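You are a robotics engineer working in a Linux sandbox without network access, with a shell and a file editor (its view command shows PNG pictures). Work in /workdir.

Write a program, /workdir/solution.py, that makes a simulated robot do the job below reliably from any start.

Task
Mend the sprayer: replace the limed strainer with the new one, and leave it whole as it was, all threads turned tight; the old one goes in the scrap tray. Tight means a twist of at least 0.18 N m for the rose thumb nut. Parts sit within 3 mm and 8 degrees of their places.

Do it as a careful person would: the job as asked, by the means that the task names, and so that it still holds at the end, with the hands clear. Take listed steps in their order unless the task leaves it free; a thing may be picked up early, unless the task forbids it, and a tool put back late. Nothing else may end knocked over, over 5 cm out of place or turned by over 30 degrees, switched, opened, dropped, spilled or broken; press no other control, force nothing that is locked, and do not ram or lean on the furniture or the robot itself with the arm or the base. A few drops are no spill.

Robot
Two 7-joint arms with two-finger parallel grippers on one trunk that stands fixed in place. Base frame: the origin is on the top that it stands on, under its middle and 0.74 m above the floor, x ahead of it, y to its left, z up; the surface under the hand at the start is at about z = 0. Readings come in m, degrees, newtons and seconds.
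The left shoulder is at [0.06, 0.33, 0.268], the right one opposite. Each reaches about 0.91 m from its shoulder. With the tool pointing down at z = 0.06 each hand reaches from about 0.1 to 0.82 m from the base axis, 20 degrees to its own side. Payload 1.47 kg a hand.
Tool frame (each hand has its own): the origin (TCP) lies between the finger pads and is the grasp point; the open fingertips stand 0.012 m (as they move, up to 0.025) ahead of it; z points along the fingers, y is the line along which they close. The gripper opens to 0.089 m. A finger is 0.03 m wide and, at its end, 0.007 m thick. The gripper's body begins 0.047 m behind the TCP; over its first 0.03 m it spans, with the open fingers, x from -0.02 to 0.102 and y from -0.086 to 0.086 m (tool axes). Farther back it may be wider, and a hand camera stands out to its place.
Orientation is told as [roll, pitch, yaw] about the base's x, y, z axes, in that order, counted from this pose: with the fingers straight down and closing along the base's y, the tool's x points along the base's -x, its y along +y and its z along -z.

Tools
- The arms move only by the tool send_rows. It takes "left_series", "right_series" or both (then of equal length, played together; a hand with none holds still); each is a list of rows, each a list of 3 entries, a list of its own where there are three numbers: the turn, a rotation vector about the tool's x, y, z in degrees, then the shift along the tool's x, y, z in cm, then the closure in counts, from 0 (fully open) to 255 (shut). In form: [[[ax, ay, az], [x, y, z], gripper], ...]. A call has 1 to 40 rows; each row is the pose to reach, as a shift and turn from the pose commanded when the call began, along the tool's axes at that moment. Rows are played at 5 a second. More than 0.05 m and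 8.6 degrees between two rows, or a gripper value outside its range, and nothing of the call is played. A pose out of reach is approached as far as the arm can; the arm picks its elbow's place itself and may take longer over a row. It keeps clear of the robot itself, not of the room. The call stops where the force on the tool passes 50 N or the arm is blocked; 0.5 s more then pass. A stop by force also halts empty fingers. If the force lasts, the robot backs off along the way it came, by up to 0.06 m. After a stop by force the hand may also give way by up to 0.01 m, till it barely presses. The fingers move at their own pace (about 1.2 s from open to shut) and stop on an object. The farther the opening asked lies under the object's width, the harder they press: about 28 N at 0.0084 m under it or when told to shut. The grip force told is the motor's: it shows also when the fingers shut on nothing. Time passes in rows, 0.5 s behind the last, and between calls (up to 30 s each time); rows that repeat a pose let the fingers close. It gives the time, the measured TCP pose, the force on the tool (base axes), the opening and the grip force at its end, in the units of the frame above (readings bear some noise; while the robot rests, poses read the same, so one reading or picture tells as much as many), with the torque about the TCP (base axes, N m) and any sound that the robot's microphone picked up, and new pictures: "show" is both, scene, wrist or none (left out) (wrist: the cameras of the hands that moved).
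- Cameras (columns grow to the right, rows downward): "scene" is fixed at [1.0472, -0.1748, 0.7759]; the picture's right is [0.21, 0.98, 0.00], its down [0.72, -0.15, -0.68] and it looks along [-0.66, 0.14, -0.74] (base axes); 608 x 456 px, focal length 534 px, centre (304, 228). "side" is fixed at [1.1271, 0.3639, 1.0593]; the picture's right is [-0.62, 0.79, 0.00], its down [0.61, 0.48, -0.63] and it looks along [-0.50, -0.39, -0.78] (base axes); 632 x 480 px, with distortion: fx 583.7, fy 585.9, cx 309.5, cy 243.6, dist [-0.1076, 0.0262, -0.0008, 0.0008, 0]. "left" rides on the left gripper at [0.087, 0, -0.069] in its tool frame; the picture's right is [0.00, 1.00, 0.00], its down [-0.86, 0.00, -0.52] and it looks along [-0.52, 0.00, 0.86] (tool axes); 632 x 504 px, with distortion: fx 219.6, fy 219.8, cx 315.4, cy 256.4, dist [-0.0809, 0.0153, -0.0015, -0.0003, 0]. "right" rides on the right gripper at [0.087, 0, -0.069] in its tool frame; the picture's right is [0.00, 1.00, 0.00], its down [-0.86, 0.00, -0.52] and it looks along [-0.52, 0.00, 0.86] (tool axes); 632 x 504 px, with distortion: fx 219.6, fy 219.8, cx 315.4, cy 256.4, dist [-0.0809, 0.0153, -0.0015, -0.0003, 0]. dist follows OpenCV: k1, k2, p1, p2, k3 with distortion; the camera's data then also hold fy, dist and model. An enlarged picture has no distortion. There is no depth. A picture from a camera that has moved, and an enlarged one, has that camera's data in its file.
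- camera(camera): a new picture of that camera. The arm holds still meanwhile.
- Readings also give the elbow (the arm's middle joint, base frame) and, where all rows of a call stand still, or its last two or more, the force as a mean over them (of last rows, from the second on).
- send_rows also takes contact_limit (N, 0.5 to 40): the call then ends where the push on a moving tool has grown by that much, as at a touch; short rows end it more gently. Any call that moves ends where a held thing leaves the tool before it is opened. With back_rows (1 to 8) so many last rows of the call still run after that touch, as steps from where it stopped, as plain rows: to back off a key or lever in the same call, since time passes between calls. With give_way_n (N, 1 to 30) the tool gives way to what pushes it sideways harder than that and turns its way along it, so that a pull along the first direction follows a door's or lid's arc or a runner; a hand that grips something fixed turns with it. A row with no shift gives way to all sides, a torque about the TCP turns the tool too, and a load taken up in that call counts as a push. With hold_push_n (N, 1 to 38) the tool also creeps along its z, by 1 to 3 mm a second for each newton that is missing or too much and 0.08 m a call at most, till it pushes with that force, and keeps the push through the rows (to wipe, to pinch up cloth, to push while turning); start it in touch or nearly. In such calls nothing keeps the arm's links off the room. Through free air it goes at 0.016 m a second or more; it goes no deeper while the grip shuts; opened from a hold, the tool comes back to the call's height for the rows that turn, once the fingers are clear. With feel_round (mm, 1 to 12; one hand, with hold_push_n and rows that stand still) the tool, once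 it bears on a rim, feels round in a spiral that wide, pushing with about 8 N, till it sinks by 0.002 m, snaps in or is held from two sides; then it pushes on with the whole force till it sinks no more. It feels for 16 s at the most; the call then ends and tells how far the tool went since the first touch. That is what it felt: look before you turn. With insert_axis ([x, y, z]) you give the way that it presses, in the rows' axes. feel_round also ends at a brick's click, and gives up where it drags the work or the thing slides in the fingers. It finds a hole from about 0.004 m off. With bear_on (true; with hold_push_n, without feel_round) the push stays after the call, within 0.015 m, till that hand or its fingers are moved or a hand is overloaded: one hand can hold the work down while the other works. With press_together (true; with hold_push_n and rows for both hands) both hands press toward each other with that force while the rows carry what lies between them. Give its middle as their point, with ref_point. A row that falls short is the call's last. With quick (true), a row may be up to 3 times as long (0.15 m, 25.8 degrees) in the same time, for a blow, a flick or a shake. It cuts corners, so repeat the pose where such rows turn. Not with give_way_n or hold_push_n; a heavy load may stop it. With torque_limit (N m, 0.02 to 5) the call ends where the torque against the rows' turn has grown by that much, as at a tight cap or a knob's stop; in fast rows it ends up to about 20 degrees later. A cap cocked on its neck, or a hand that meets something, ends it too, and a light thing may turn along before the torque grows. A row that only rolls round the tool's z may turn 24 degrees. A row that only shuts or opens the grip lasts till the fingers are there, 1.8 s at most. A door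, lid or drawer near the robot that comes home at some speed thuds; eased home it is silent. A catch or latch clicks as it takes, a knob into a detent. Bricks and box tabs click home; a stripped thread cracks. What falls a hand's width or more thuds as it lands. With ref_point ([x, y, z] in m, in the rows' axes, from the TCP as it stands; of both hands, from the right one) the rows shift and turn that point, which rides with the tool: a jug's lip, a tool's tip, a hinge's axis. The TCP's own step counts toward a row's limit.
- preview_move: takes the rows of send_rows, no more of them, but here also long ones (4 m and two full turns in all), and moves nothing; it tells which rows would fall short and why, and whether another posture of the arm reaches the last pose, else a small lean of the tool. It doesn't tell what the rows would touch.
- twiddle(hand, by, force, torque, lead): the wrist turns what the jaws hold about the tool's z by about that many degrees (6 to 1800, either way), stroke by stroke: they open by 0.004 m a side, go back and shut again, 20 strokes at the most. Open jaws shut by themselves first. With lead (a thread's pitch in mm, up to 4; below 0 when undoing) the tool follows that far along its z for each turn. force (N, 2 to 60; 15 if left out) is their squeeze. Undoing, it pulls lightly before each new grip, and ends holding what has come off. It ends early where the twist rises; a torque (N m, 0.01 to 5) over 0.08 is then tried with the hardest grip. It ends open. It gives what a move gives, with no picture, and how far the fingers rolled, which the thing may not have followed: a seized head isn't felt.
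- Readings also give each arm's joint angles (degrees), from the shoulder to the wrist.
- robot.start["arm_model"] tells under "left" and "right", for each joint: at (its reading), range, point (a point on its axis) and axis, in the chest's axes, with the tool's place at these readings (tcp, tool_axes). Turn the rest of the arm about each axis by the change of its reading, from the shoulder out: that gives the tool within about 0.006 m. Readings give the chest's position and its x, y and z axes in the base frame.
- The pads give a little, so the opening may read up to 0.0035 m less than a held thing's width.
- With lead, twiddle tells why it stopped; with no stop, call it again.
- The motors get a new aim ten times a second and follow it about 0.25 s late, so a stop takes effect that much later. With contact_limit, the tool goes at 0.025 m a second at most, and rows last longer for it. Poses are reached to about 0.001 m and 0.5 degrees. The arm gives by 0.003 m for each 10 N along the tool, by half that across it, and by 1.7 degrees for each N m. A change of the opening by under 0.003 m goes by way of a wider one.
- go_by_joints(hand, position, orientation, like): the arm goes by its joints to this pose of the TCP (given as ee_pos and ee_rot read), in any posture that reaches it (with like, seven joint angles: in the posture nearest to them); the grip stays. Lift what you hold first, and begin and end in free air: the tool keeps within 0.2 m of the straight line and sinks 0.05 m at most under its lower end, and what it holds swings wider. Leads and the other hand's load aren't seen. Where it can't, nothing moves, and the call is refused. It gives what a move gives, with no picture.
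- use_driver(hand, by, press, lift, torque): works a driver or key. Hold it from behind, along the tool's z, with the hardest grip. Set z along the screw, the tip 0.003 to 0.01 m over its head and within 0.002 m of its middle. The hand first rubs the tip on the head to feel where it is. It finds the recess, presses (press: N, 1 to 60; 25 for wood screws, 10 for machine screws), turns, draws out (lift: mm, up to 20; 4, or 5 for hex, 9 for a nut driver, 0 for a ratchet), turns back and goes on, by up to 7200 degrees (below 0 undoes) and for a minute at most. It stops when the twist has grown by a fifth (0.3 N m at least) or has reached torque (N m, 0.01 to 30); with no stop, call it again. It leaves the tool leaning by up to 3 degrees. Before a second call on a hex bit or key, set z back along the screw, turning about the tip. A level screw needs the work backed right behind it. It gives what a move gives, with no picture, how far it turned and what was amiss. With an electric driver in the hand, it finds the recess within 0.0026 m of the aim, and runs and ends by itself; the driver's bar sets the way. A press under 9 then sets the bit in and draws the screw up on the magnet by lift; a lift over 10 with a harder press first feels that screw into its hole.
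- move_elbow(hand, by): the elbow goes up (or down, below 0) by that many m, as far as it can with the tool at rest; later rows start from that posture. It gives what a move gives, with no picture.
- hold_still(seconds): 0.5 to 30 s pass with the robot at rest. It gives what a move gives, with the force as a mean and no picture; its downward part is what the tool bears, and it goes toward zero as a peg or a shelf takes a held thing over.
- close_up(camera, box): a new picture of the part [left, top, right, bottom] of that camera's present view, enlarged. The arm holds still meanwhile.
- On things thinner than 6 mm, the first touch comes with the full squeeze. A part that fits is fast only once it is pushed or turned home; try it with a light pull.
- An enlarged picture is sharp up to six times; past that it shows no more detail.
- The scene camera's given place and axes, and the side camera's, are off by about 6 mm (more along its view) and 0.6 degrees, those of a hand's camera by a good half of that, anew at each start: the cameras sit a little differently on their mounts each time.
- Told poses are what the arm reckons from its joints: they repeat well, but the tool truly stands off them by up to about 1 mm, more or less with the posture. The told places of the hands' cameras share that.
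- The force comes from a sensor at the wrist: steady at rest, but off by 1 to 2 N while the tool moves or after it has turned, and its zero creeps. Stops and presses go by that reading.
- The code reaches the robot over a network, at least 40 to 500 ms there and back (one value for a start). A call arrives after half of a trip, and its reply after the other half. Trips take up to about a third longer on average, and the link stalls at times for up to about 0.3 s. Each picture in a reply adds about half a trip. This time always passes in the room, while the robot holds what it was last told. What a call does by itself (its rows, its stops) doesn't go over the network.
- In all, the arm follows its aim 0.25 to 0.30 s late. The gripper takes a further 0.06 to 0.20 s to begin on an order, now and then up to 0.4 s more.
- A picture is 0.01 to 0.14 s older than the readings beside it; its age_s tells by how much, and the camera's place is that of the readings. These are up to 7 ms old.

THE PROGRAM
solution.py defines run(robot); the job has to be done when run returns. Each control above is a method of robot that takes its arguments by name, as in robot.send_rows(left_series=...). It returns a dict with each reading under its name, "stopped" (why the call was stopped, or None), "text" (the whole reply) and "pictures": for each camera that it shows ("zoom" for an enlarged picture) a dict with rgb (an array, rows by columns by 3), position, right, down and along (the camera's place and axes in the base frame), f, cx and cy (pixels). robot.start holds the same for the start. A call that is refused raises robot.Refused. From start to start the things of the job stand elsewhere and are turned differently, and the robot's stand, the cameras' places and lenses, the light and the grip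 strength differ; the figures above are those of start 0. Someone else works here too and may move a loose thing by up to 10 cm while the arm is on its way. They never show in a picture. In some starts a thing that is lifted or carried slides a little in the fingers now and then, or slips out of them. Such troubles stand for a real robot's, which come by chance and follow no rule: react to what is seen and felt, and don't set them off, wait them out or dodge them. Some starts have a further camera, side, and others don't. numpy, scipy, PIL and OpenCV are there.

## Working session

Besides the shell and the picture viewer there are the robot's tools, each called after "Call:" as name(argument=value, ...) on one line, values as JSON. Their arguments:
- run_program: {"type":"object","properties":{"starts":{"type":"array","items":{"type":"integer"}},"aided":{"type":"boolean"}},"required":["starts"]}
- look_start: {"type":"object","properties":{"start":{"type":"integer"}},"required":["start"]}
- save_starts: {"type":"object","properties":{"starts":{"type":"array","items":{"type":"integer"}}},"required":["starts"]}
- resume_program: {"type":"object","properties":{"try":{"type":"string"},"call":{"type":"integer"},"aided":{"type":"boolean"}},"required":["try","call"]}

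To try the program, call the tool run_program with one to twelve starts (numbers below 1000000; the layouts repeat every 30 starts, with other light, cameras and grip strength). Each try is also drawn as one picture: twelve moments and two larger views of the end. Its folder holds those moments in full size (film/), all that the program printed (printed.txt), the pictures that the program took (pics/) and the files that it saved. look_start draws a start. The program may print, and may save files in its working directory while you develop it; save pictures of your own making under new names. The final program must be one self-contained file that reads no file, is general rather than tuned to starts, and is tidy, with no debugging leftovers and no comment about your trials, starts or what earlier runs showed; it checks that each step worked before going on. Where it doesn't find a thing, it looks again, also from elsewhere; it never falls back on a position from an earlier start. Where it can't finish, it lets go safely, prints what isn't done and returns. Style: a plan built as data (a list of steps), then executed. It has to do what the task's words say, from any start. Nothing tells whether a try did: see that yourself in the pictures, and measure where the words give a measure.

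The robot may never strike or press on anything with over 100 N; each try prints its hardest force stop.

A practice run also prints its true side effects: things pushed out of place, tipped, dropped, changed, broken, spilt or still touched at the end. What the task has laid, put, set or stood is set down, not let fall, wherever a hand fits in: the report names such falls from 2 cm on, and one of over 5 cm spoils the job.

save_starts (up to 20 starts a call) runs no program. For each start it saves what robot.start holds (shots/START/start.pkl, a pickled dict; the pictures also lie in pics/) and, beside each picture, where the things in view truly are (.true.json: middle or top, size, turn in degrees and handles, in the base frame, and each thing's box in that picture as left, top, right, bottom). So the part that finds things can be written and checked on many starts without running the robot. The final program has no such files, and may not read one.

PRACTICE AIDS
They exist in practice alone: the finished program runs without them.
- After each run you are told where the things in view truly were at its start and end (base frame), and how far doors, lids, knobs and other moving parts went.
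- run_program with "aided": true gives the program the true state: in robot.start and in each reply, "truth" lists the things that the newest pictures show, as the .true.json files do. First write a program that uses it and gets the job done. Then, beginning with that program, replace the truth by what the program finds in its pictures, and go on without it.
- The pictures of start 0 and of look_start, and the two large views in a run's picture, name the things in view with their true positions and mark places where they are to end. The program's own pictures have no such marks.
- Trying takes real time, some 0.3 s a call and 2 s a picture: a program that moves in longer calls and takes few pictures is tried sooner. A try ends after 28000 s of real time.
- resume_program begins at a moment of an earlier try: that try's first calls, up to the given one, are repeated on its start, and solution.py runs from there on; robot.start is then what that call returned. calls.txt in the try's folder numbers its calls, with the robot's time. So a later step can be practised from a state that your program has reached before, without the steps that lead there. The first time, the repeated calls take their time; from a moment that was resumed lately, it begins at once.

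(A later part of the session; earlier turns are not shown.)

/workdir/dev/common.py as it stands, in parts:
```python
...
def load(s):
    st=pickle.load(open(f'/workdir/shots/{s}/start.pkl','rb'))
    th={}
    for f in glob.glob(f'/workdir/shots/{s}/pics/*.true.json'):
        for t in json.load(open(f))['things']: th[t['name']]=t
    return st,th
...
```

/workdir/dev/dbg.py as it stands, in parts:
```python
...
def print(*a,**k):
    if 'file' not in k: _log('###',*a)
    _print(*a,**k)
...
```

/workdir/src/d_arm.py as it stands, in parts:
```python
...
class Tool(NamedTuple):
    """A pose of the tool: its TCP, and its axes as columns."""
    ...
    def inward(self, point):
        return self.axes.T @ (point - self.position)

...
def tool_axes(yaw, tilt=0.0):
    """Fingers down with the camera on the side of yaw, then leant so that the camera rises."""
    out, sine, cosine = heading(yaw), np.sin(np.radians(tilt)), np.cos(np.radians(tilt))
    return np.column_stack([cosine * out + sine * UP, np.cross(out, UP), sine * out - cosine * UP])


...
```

```bash
cd /workdir; cat > dev/t_cam2.py <<'E'
import json,re,glob,sys,numpy as np,pickle
exec(open('src/a_head.py').read()+open('src/b_vision.py').read()+open('src/c_bench.py').read()+open('src/d_arm.py').read())
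np.set_printoptions(precision=4,suppress=True)
for s in range(20):
    st=pickle.load(open(f'shots/{s}/start.pkl','rb'))
    o=[]
    for h in ('left','right'):
        t=Tool(np.array(st[h+'_ee_pos']),Rotation.from_euler('xyz',st[h+'_ee_rot'],degrees=True).as_matrix()@tool_axes(180.))
        j=st['pictures'][h]
        o+=[st[h+'_ee_rot'],t.inward(np.array(j['position']))]
    print(s,*o)
print(st.keys()); print(st['text'])
E
python3 dev/t_cam2.py; cat dev/lib0.py | head -70; cat runs/005_start0/printed.txt | head -40 | cut -c1-250
```

```text
0 [0.0, 0.0, 0.0] [ 0.0867 -0.0004 -0.0686] [0.0, 0.0, 0.0] [ 0.0872  0.0007 -0.0701]
1 [0.1, 0.0, 0.0] [ 0.0869 -0.0005 -0.0685] [0.0, 0.0, 0.0] [ 0.0865  0.0012 -0.0705]
2 [0.0, 0.0, -0.1] [ 0.086  -0.0004 -0.0687] [0.0, 0.0, -0.1] [ 0.0876  0.0002 -0.0702]
3 [0.0, 0.0, 0.0] [ 0.086   0.0001 -0.0686] [0.0, 0.0, 0.0] [ 0.0874 -0.0004 -0.0703]
4 [0.0, 0.0, 0.1] [ 0.0871 -0.0004 -0.0686] [0.0, 0.0, 0.1] [ 0.0858  0.0008 -0.0706]
5 [0.1, 0.0, 0.1] [ 0.087  -0.0002 -0.0684] [0.0, 0.0, 0.1] [ 0.0859  0.0004 -0.0703]
6 [0.0, -0.1, 0.0] [ 0.0859  0.0004 -0.0675] [0.0, 0.0, 0.0] [ 0.0872 -0.0006 -0.0703]
7 [0.0, 0.0, 0.0] [ 0.0867  0.0007 -0.0685] [0.0, 0.0, 0.0] [ 0.0864 -0.0004 -0.0706]
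8 [0.0, 0.0, 0.0] [ 0.0867 -0.0009 -0.0684] [0.0, 0.0, 0.0] [ 0.0869  0.0017 -0.0706]
9 [0.0, 0.0, 0.0] [ 0.0861 -0.0001 -0.0684] [0.0, 0.0, 0.0] [ 0.0879 -0.0005 -0.0708]
10 [-0.1, 0.1, 0.0] [ 0.0852 -0.0005 -0.0667] [0.0, 0.0, 0.0] [ 0.088   0.0007 -0.0704]
11 [0.0, 0.0, 0.0] [ 0.0866  0.0008 -0.0686] [0.0, 0.0, 0.0] [ 0.0864 -0.0011 -0.0704]
12 [-0.1, 0.0, -0.1] [ 0.087   0.0005 -0.0683] [0.0, -0.1, 0.0] [ 0.0858 -0.0006 -0.0697]
13 [0.0, 0.0, 0.0] [ 0.0862 -0.0003 -0.0688] [0.0, 0.0, -0.1] [ 0.0876 -0.0001 -0.0702]
14 [0.0, 0.0, 0.0] [ 0.0862 -0.001  -0.0683] [0.0, 0.0, 0.0] [ 0.0874  0.0015 -0.0705]
15 [0.0, -0.1, 0.0] [ 0.0856 -0.0005 -0.0684] [0.0, 0.0, 0.0] [ 0.0879  0.0006 -0.0706]
16 [0.0, 0.0, -0.1] [ 0.0858 -0.0002 -0.0684] [0.1, 0.0, -0.1] [ 0.088  -0.     -0.0706]
17 [0.0, 0.0, 0.0] [ 0.0868 -0.0007 -0.0682] [-0.1, 0.0, 0.0] [ 0.0867  0.001  -0.0704]
18 [-0.1, -0.1, 0.1] [ 0.0874  0.0001 -0.0688] [0.0, 0.0, 0.0] [ 0.0857 -0.     -0.0704]
19 [0.0, 0.0, 0.0] [ 0.0869 -0.0007 -0.0686] [0.0, 0.0, 0.0] [ 0.0863  0.0007 -0.0703]
dict_keys(['stopped', 'text', 'time', 'left_ee_pos', 'left_ee_rot', 'left_force', 'left_moment', 'left_width', 'left_finger_force', 'left_joint angles', 'left_elbow', 'right_ee_pos', 'right_ee_rot', 'right_force', 'right_moment', 'right_width', 'right_finger_force', 'right_joint angles', 'right_elbow', 'chest position', 'chest axes', 'pictures', 'arm_model'])
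time: 0.0
left_ee_pos: [0.3912, -0.019, 0.4071]
left_ee_rot: [0.0, 0.0, 0.0]
left_force: [0.0, 0.0, 0.0]
left_moment: [0.0, 0.0, 0.0]
left_width: 0.0888
left_finger_force: 0.0
left_joint angles: [42.0, 2.9, 4.8, 84.0, -0.3, 93.1, -133.3]
left_elbow: [0.107, 0.2819, 0.5581]
right_ee_pos: [0.4187, -0.4469, 0.31]
right_ee_rot: [0.0, 0.0, 0.0]
right_force: [0.0, 0.0, 0.0]
right_moment: [0.0, 0.0, 0.0]
right_width: 0.0888
right_finger_force: 0.1
right_joint angles: [-56.5, -23.9, 31.6, 123.0, 12.5, 78.0, 150.3]
right_elbow: [0.0401, -0.2499, 0.5539]
chest position: [-0.0002, -0.0, 0.268]
chest axes: [[1.0, 0.0, 0.0], [0.0, 1.0, 0.0], [0.0, 0.0, 1.0]]
import numpy as np, pickle, json, time
T0=time.time()
from PIL import Image
from scipy.spatial.transform import Rotation as Rot
R0=np.diag([-1.,1,-1])
def Rof(rot): return Rot.from_euler('xyz',rot,degrees=True).as_matrix()@R0
class H:
    def __init__(s,robot,hand):
        s.r=robot; s.h=hand; s.last=robot.start; s.g=0
    def up(s,rep,tag=''):
        if s.h+'_ee_pos' in rep: s.last=rep
        h=s.h
        if tag is not None and h+'_ee_pos' in rep:
            extra=[l for l in rep['text'].split('\n') if not l.startswith(('left_','right_','left joints allow','right joints allow','chest','time','stopped'))]
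            print(tag,'t',rep['time'],rep[h+'_ee_pos'],rep[h+'_ee_rot'],'F',rep[h+'_force'],'M',rep[h+'_moment'],'w',rep[h+'_width'],rep[h+'_finger_force'],rep['stopped'],extra)
        return rep
    @property
    def p(s): return np.array(s.last[s.h+'_ee_pos'])
    @property
    def R(s): return Rof(s.last[s.h+'_ee_rot'])
    def rows(s,p,R=None,g=None,step=0.04,ang=8,hold=0):
        R=s.R if R is None else R
        g=s.g if g is None else g
        d=s.R.T@(np.array(p)-s.p); rv=Rot.from_matrix(s.R.T@R).as_rotvec(degrees=True)
        n=max(1,int(np.ceil(np.linalg.norm(d)/step)),int(np.ceil(np.linalg.norm(rv)/ang)))
        rows=[[list(map(float,rv*k/n)),list(map(float,d*100*k/n)),g] for k in range(1,n+1)]
        return rows+[rows[-1]]*hold
    def go(s,p,R=None,g=None,step=0.04,ang=8,hold=0,tag='go',**kw):
        rows=s.rows(p,R,g,step,ang,hold)
        if g is not None: s.g=g
        return s.up(s.r.send_rows(**{s.h+'_series':rows},**kw),tag)
    def grip(s,g,tag='grip',n=3):
        s.g=g
        return s.up(s.r.send_rows(**{s.h+'_series':[[[0,0,0],[0,0,0],g]]*n}),tag+str(g))
    def zoom(s,P,half=0.03,name=None,cam=None):
        if cam is None:
            cam=s.h
            pos=s.p+s.R@np.array([0.087,0,-0.069]); A=s.R@np.array([[0,1,0],[-0.856,0,-0.5175],[-0.5175,0,0.856]]).T
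            c=s.r.start['pictures'].get(cam) or dict(f=219.6,cx=315.4,cy=256.4)
        else:
            c=s.r.start['pictures'].get(cam) or s.r.camera(camera=cam)['pictures'][cam]; pos=c['position']; A=np.array([c['right'],c['down'],c['along']]).T
        q=A.T@(np.array(P)-pos); x=q[:2]/q[2]; k=c.get('dist',[0,0]); r2=x@x
        u=x*(1+k[0]*r2+k[1]*r2*r2)*c['f']+[c['cx'],c['cy']]; h=half/q[2]*c['f']
        rep=s.r.close_up(camera=cam,box=[float(u[0]-h*1.25),float(u[1]-h),float(u[0]+h*1.25),float(u[1]+h)])
        z=rep['pictures']['zoom']
        if name:
            Image.fromarray(z['rgb']).save(name+'.png')
            pickle.dump(dict(pic=z,p=s.p,R=s.R,truth=rep.get('truth'),w=s.last[s.h+'_width']),open(name+'.pkl','wb'))
        return rep
def down(yaw): return Rof([0,0,yaw])
def tr(rep,only=''):
    print('   TRUTH',[(t['name'],t.get('centre'),t['yaw'],t.get('tilt')) for t in rep.get('truth',[]) if only in t['name'] and t['name'] not in('leaflet','scrap tray','gun scrap')])
go wall 342 t 327.1 [0.3999, -0.0497, 0.1102] [-0.1, -0.1, -90.0] F [0.0, 0.1, 0.2] M [-0.01, -0.02, 0.0] w 0.0433 0.0 None []
grip205 wall 345 t 329.5 [0.3997, -0.0499, 0.1097] [-0.1, -0.1, -90.0] F [-0.1, 0.0, 0.1] M [0.0, -0.03, -0.01] w 0.0239 16.3 None []
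go wall 350 t 333.0 [0.4003, -0.0495, 0.171] [-0.1, -0.1, -90.0] F [0.0, -0.2, -0.3] M [0.03, 0.0, 0.01] w 0.0239 16.3 None []
   TRUTH [('new strainer', [0.265, 0.057, 0.011], [0.024, 0.024, 0.022], 170.0, 0), ('spray rose', [0.46, -0.201, 0.017], [0.058, 0.058, 0.033], -90.0, 0), ('rose thumb nut', [0.36, -0.201, 0.008], [0.026, 0.026, 0.016], -131.0, 0), ('limed strainer'
go wall 353 t 335.5 [0.6757, -0.0409, 0.1697] [0.0, 0.1, -90.0] F [0.1, 0.4, -0.4] M [-0.03, 0.0, 0.02] w 0.0239 16.5 None []
go wall 355 t 337.1 [0.6749, -0.0401, 0.0504] [0.1, 0.2, -90.0] F [-0.2, 0.0, -0.2] M [0.0, -0.04, 0.0] w 0.0239 16.3 None []
go wall 357 t 339.9 [0.6749, -0.0405, 0.0331] [0.0, 0.0, -90.1] F [0.2, -0.2, 0.8] M [-0.01, 0.04, 0.0] w 0.0239 16.9 stopped in row 11 (right hand): the force on the tool changed by as much as was asked; the commanded pose now lies on the row's line
   TRUTH [('new strainer', [0.265, 0.057, 0.011], [0.024, 0.024, 0.022], 170.0, 0), ('spray rose', [0.46, -0.201, 0.017], [0.058, 0.058, 0.033], -90.0, 0), ('rose thumb nut', [0.36, -0.201, 0.008], [0.026, 0.026, 0.016], -131.0, 0), ('limed strainer'
grip140 wall 358 t 341.6 [0.6748, -0.0404, 0.0331] [0.0, 0.0, -90.1] F [0.0, 0.0, 0.0] M [-0.01, 0.01, 0.0] w 0.0399 0.1 None []
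go wall 358 t 342.7 [0.6745, -0.04, 0.0991] [0.0, 0.0, -90.1] F [0.0, -0.3, -0.9] M [0.04, 0.01, 0.0] w 0.0399 0.1 None []
go wall 360 t 345.0 [0.55, -0.1797, 0.1701] [0.1, 0.0, -90.0] F [0.2, 0.0, 0.1] M [0.0, 0.05, 0.0] w 0.0399 0.0 None []
go wall 361 t 347.1 [0.5501, -0.1799, 0.036] [0.0, 0.0, -90.1] F [0.2, 0.0, 0.0] M [-0.01, 0.03, 0.0] w 0.0 21.3 None []
tip wall 363 t 349.7 [0.55, -0.18, 0.0247] [0.0, 0.0, -90.1] F [-0.1, -0.1, 0.5] M [0.01, 0.02, 0.01] w 0.0 21.0 stopped in row 10 (right hand): the force on the tool changed by as much as was asked; the commanded pose now lies on the row's line, as 
go wall 364 t 351.2 [0.5502, -0.18, 0.0346] [0.0, 0.0, -90.1] F [0.1, 0.0, -0.1] M [0.0, 0.02, 0.0] w 0.0239 0.1 None []
tip wall 365 t 353.5 [0.5505, -0.1797, 0.0257] [0.0, 0.0, -90.1] F [-0.5, -0.2, 0.7] M [0.02, -0.02, 0.0] w 0.0239 0.0 stopped in row 9 (right hand): the force on the tool changed by as much as was asked; the commanded pose now lies on the row's line
go wall 366 t 355.0 [0.5498, -0.1804, 0.0348] [0.0, 0.0, -89.6] F [-0.1, 0.0, 0.0] M [0.01, -0.01, -0.01] w 0.0399 0.0 None []
tip wall 367 t 357.5 [0.5499, -0.1802, 0.0245] [0.0, 0.0, -89.6] F [-0.1, 0.1, 0.6] M [-0.01, 0.01, 0.01] w 0.0399 0.0 stopped in row 9 (right hand): the force on the tool changed by as much as was asked; the commanded pose now lies on the row's line
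go wall 368 t 359.0 [0.5495, -0.1804, 0.0352] [0.0, 0.0, -90.1] F [0.0, 0.1, -0.2] M [-0.01, -0.01, 0.0] w 0.0588 0.1 None []
tip wall 370 t 361.8 [0.5494, -0.1802, 0.0218] [0.1, 0.0, -90.1] F [0.2, 0.0, 0.3] M [0.01, 0.01, 0.01] w 0.0588 0.4 stopped in row 11 (right hand): the force on the tool changed by as much as was asked; the commanded pose now lies on the row's line,
go wall 371 t 363.3 [0.5504, -0.1793, 0.0349] [0.0, 0.0, -90.1] F [0.1, -0.2, 0.1] M [0.03, 0.01, 0.01] w 0.0888 0.1 None []
tip wall 375 t 367.3 [0.5501, -0.1807, 0.0127] [0.1, 0.0, -90.1] F [0.0, 0.2, 0.3] M [-0.01, -0.02, 0.0] w 0.0888 0.1 stopped in row 17 (right hand): the force on the tool changed by as much as was asked; the commanded pose now lies on the row's line
go wall 376 t 368.8 [0.5507, -0.1794, 0.1695] [-0.1, 0.0, -90.1] F [0.3, -0.2, 0.2] M [0.03, 0.04, 0.0] w 0.0888 0.1 None []
go wall 377 t 370.4 [0.3991, -0.0501, 0.1702] [0.0, -0.1, -90.1] F [-0.1, 0.2, 0.2] M [-0.04, 0.0, 0.01] w 0.054 0.2 None []
go wall 380 t 372.1 [0.3767, -0.0315, 0.1706] [-0.1, 0.0, -74.5] F [0.1, 0.3, -0.1] M [-0.05, 0.02, 0.01] w 0.054 0.0 None []
go wall 381 t 373.0 [0.3769, -0.0317, 0.1705] [-0.1, 0.0, -74.6] F [0.2, 0.2, -0.2] M [-0.04, 0.03, 0.02] w 0.054 0.1 None []
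go wall 383 t 374.3 [0.3769, -0.0317, 0.1705] [-0.1, 0.0, -74.6] F [-0.1, -0.1, 0.0] M [0.01, -0.01, 0.0] w 0.054 0.1 None []
grip205 wall 384 t 376.2 [0.3769, -0.0317, 0.1705] [-0.1, 0.0, -74.6] F [0.0, 0.0, -0.1] M [0.0, 0.01, 0.0] w 0.0168 0.1 None []
go wall 385 t 377.1 [0.3769, -0.0317, 0.1705] [-0.1, 0.0, -74.6] F [0.0, 0.1, -0.1] M [-0.02, 0.0, 0.0] w 0.0168 0.0 None []
   TRUTH [('new strainer', [0.265, 0.057, 0.011], [0.024, 0.024, 0.022], 170.0, 0), ('spray rose', [0.46, -0.201, 0.017], [0.058, 0.058, 0.033], -90.0, 0), ('rose thumb nut', [0.36, -0.201, 0.008], [0.026, 0.026, 0.016], -131.0, 0)]
go wall 385 t 378.2 [0.3997, -0.0503, 0.17] [-0.2, 0.0, -89.8] F [-0.3, -0.3, 0.2] M [0.05, -0.04, -0.01] w 0.0168 0.0 None []
go wall 387 t 379.4 [0.3999, -0.0466, 0.158] [-0.2, -0.1, -89.6] F [-0.4, -0.4, 0.2] M [0.06, -0.05, -0.01] w 0.0168 0.1 None []
   TRUTH [('new strainer', [0.265, 0.057, 0.011], [0.024, 0.024, 0.022], 170.0, 0), ('spray rose', [0.46, -0.201, 0.017], [0.058, 0.058, 0.033], -90.0, 0), ('rose thumb nut', [0.36, -0.201, 0.008], [0.026, 0.026, 0.016], -131.0, 0)]
ins wall 388 t 382.1 [0.4002, -0.0473, 0.1401] [0.0, -0.1, -90.5] F [-0.2, -0.1, 0.0] M [0.01, -0.02, 0.0] w 0.0168 0.0 None []
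   TRUTH [('new strainer', [0.265, 0.057, 0.011], [0.024, 0.024, 0.022], 170.0, 0), ('spray rose', [0.46, -0.201, 0.017], [0.058, 0.058, 0.033], -90.0, 0), ('rose thumb nut', [0.36, -0.201, 0.008], [0.026, 0.026, 0.016], -131.0, 0)]
go wall 388 t 383.0 [0.4006, -0.0471, 0.1501] [0.2, 0.0, -90.0] F [-0.1, -0.1, -0.4] M [0.02, -0.03, 0.0] w 0.0168 0.2 None []
go wall 389 t 383.9 [0.3998, -0.0489, 0.1583] [0.3, 0.0, -90.0] F [-0.1, 0.1, -0.1] M [-0.01, -0.01, 0.0] w 0.0168 0.1 None []
   TRUTH [('new strainer', [0.265, 0.057, 0.011], [0.024, 0.024, 0.022], 170.0, 0), ('spray rose', [0.46, -0.201, 0.017], [0.058, 0.058, 0.033], -90.0, 0), ('rose thumb nut', [0.36, -0.201, 0.008], [0.026, 0.026, 0.016], -131.0, 0)]
ins wall 390 t 386.6 [0.4001, -0.0473, 0.1395] [-0.3, 0.1, -90.0] F [0.1, -0.1, 0.2] M [0.01, 0.0, 0.01] w 0.0168 0.1 None []
   TRUTH [('new strainer', [0.265, 0.057, 0.011], [0.024, 0.024, 0.022], 170.0, 0), ('spray rose', [0.46, -0.201, 0.017], [0.058, 0.058, 0.033], -90.0, 0), ('rose thumb nut', [0.36, -0.201, 0.008], [0.026, 0.026, 0.016], -131.0, 0)]
go wall 391 t 387.4 [0.3996, -0.0475, 0.1497] [0.2, 0.0, -89.9] F [-0.1, 0.4, -0.5] M [-0.06, -0.02, 0.0] w 0.0168 0.1 None []
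```

```bash
cd /workdir; cat dev/t_coarse.py dev/common.py; python3 - <<'E'
import json,glob,numpy as np
for s in range(20):
    T={}
    for f in glob.glob(f'shots/{s}/pics/*.true.json'):
        j=json.load(open(f))
        for t in (j if isinstance(j,list) else j.get('things',j.get('truth'))): T[t['name']]=t
    c=lambda n:np.array(T[n]['centre']) if n in T else np.full(3,np.nan)
    r=c('spray rose'); y=np.radians(T['spray rose']['yaw']+90); R=np.array([[np.cos(y),np.sin(y)],[-np.sin(y),np.cos(y)]])
    print(s,r[:2],round(np.degrees(y)),*[(n[:4],(R@(c(n)-r)[:2]).round(2)) for n in ('scrap tray','new strainer','leaflet')])
E
```

```text
import sys,time; sys.path.insert(0,'dev')
from common import load
exec(open('src/a_head.py').read()+open('src/b_vision.py').read())
np.set_printoptions(precision=3,suppress=True)
for s in map(int,sys.argv[1:]):
    st,th=load(s); t=time.time()
    V=[View(n,p,white_balance(p['rgb']),np.zeros(6)) for n,p in st['pictures'].items() if s%2==0 or n!='side']
    R=np.array(th['spray rose']['centre'])
    sr=sightings(V,'blue',0.025,0.09)
    ax=sr[0][0]
    h,hv=find_handle(V,ax); t1=time.time()
    L,lv=find_leaflet(V,ax); t2=time.time()
    T=th.get('leaflet'); le=None
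    if T: le=(np.round((placed(L,[[0,0.0965,0]])[0]-T['centre'])[:2]*1000),round(wrap(L.yaw-T['yaw'])))
    sn=sightings(V,'green',0.012,0.014,L)
    stt=sightings(V,'red',0.05,0.02,L)
    tp,tv=fit_tray(stt[0][1],stt[0][0]); G=th['gun scrap']
    print(s,'rose',[round(flat_distance(p,R)*1000) for p,_ in sr],'handle',round(wrap(h-th['spray rose']['yaw']-90)),round(hv,2),'leaf',le,round(lv,2),'new',[round(flat_distance(p,th['new strainer']['centre'])*1000) for p,_ in sn],'tray',round(flat_distance(tp,G['top'])*1000),round(wrap(2*(tp.yaw-G['yaw']))/2),round(tv,2),'t',round(t2-t1,1),round(time.time()-t,1))
import json,pickle,glob,numpy as np,cv2
from PIL import Image
def load(s):
    st=pickle.load(open(f'/workdir/shots/{s}/start.pkl','rb'))
    th={}
    for f in glob.glob(f'/workdir/shots/{s}/pics/*.true.json'):
        for t in json.load(open(f))['things']: th[t['name']]=t
    return st,th
def proj(c,P):
    P=np.asarray(P,float)
    q=(P-c['position'])@np.array([c['right'],c['down'],c['along']]).T
    z=np.maximum(q[...,2],1e-3); x=q[...,0]/z; y=q[...,1]/z
    k=c.get('dist',np.zeros(5)); r2=x*x+y*y; g=1+k[0]*r2+k[1]*r2*r2
    xd=x*g+2*k[2]*x*y+k[3]*(r2+2*x*x); yd=y*g+k[2]*(r2+2*y*y)+2*k[3]*x*y
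    return np.stack([xd*c['f']+c['cx']-.5,yd*c.get('fy',c['f'])+c['cy']-.5],-1)
def warp(c,P):
    u=proj(c,P).astype(np.float32)
    return cv2.remap(c['rgb'],u[...,0],u[...,1],cv2.INTER_LINEAR)
def rz(d):
    a=np.radians(d); return np.array([[np.cos(a),-np.sin(a),0],[np.sin(a),np.cos(a),0],[0,0,1]])
0 [ 0.4  -0.05] 0 ('scra', array([0.28, 0.01])) ('new ', array([-0.14,  0.11])) ('leaf', array([0.14, 0.26]))
1 [0.6  0.05] 180 ('scra', array([ 0.36, -0.07])) ('new ', array([-0.24,  0.05])) ('leaf', array([0.14, 0.2 ]))
2 [ 0.4  -0.05] 0 ('scra', array([nan, nan])) ('new ', array([-0.12,  0.  ])) ('leaf', array([-0.05,  0.18]))
3 [0.6  0.05] 180 ('scra', array([ 0.3 , -0.12])) ('new ', array([-0.12, -0.05])) ('leaf', array([-0.01,  0.19]))
4 [0.2  0.05] -90 ('scra', array([0.32, 0.05])) ('new ', array([-0.09,  0.05])) ('leaf', array([-0. ,  0.3]))
5 [0.6  0.05] 180 ('scra', array([ 0.31, -0.13])) ('new ', array([ 0.02, -0.17])) ('leaf', array([0.01, 0.24]))
6 [ 0.1  -0.15] 90 ('scra', array([nan, nan])) ('new ', array([-0.1 , -0.11])) ('leaf', array([nan, nan]))
7 [0.6  0.05] 180 ('scra', array([ 0.33, -0.09])) ('new ', array([-0.09, -0.03])) ('leaf', array([-0.05,  0.23]))
8 [ 0.177 -0.106] -45 ('scra', array([ 0.29, -0.06])) ('new ', array([0.01, 0.11])) ('leaf', array([0.09, 0.27]))
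9 [ 0.25 -0.15] -90 ('scra', array([ 0.3, -0. ])) ('new ', array([-0.06, -0.17])) ('leaf', array([0.15, 0.29]))
10 [0.5  0.05] 180 ('scra', array([ 0.32, -0.08])) ('new ', array([-0.16, -0.17])) ('leaf', array([-0.07,  0.19]))
11 [0.6  0.05] 180 ('scra', array([0.35, 0.1 ])) ('new ', array([-0.11,  0.01])) ('leaf', array([-0.04,  0.19]))
12 [ 0.5  -0.05] 0 ('scra', array([nan, nan])) ('new ', array([-0.12,  0.03])) ('leaf', array([0.15, 0.24]))
13 [ 0.25 -0.1 ] -90 ('scra', array([ 0.27, -0.06])) ('new ', array([-0.02,  0.08])) ('leaf', array([-0. ,  0.3]))
14 [ 0.25 -0.15] -90 ('scra', array([0.3, 0. ])) ('new ', array([-0.04, -0.15])) ('leaf', array([0.13, 0.23]))
15 [0.6  0.05] 180 ('scra', array([0.32, 0.08])) ('new ', array([-0.21, -0.04])) ('leaf', array([-0.01,  0.27]))
16 [ 0.5  -0.05] 0 ('scra', array([nan, nan])) ('new ', array([-0.21, -0.1 ])) ('leaf', array([0.04, 0.26]))
17 [0.248 0.177] 225 ('scra', array([nan, nan])) ('new ', array([-0.07,  0.01])) ('leaf', array([-0.08,  0.27]))
18 [ 0.4  -0.05] 0 ('scra', array([nan, nan])) ('new ', array([ 0.02, -0.13])) ('leaf', array([0.01, 0.21]))
19 [ 0.177 -0.106] -45 ('scra', array([ 0.24, -0.11])) ('new ', array([-0.04,  0.14])) ('leaf', array([0.12, 0.33]))
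```

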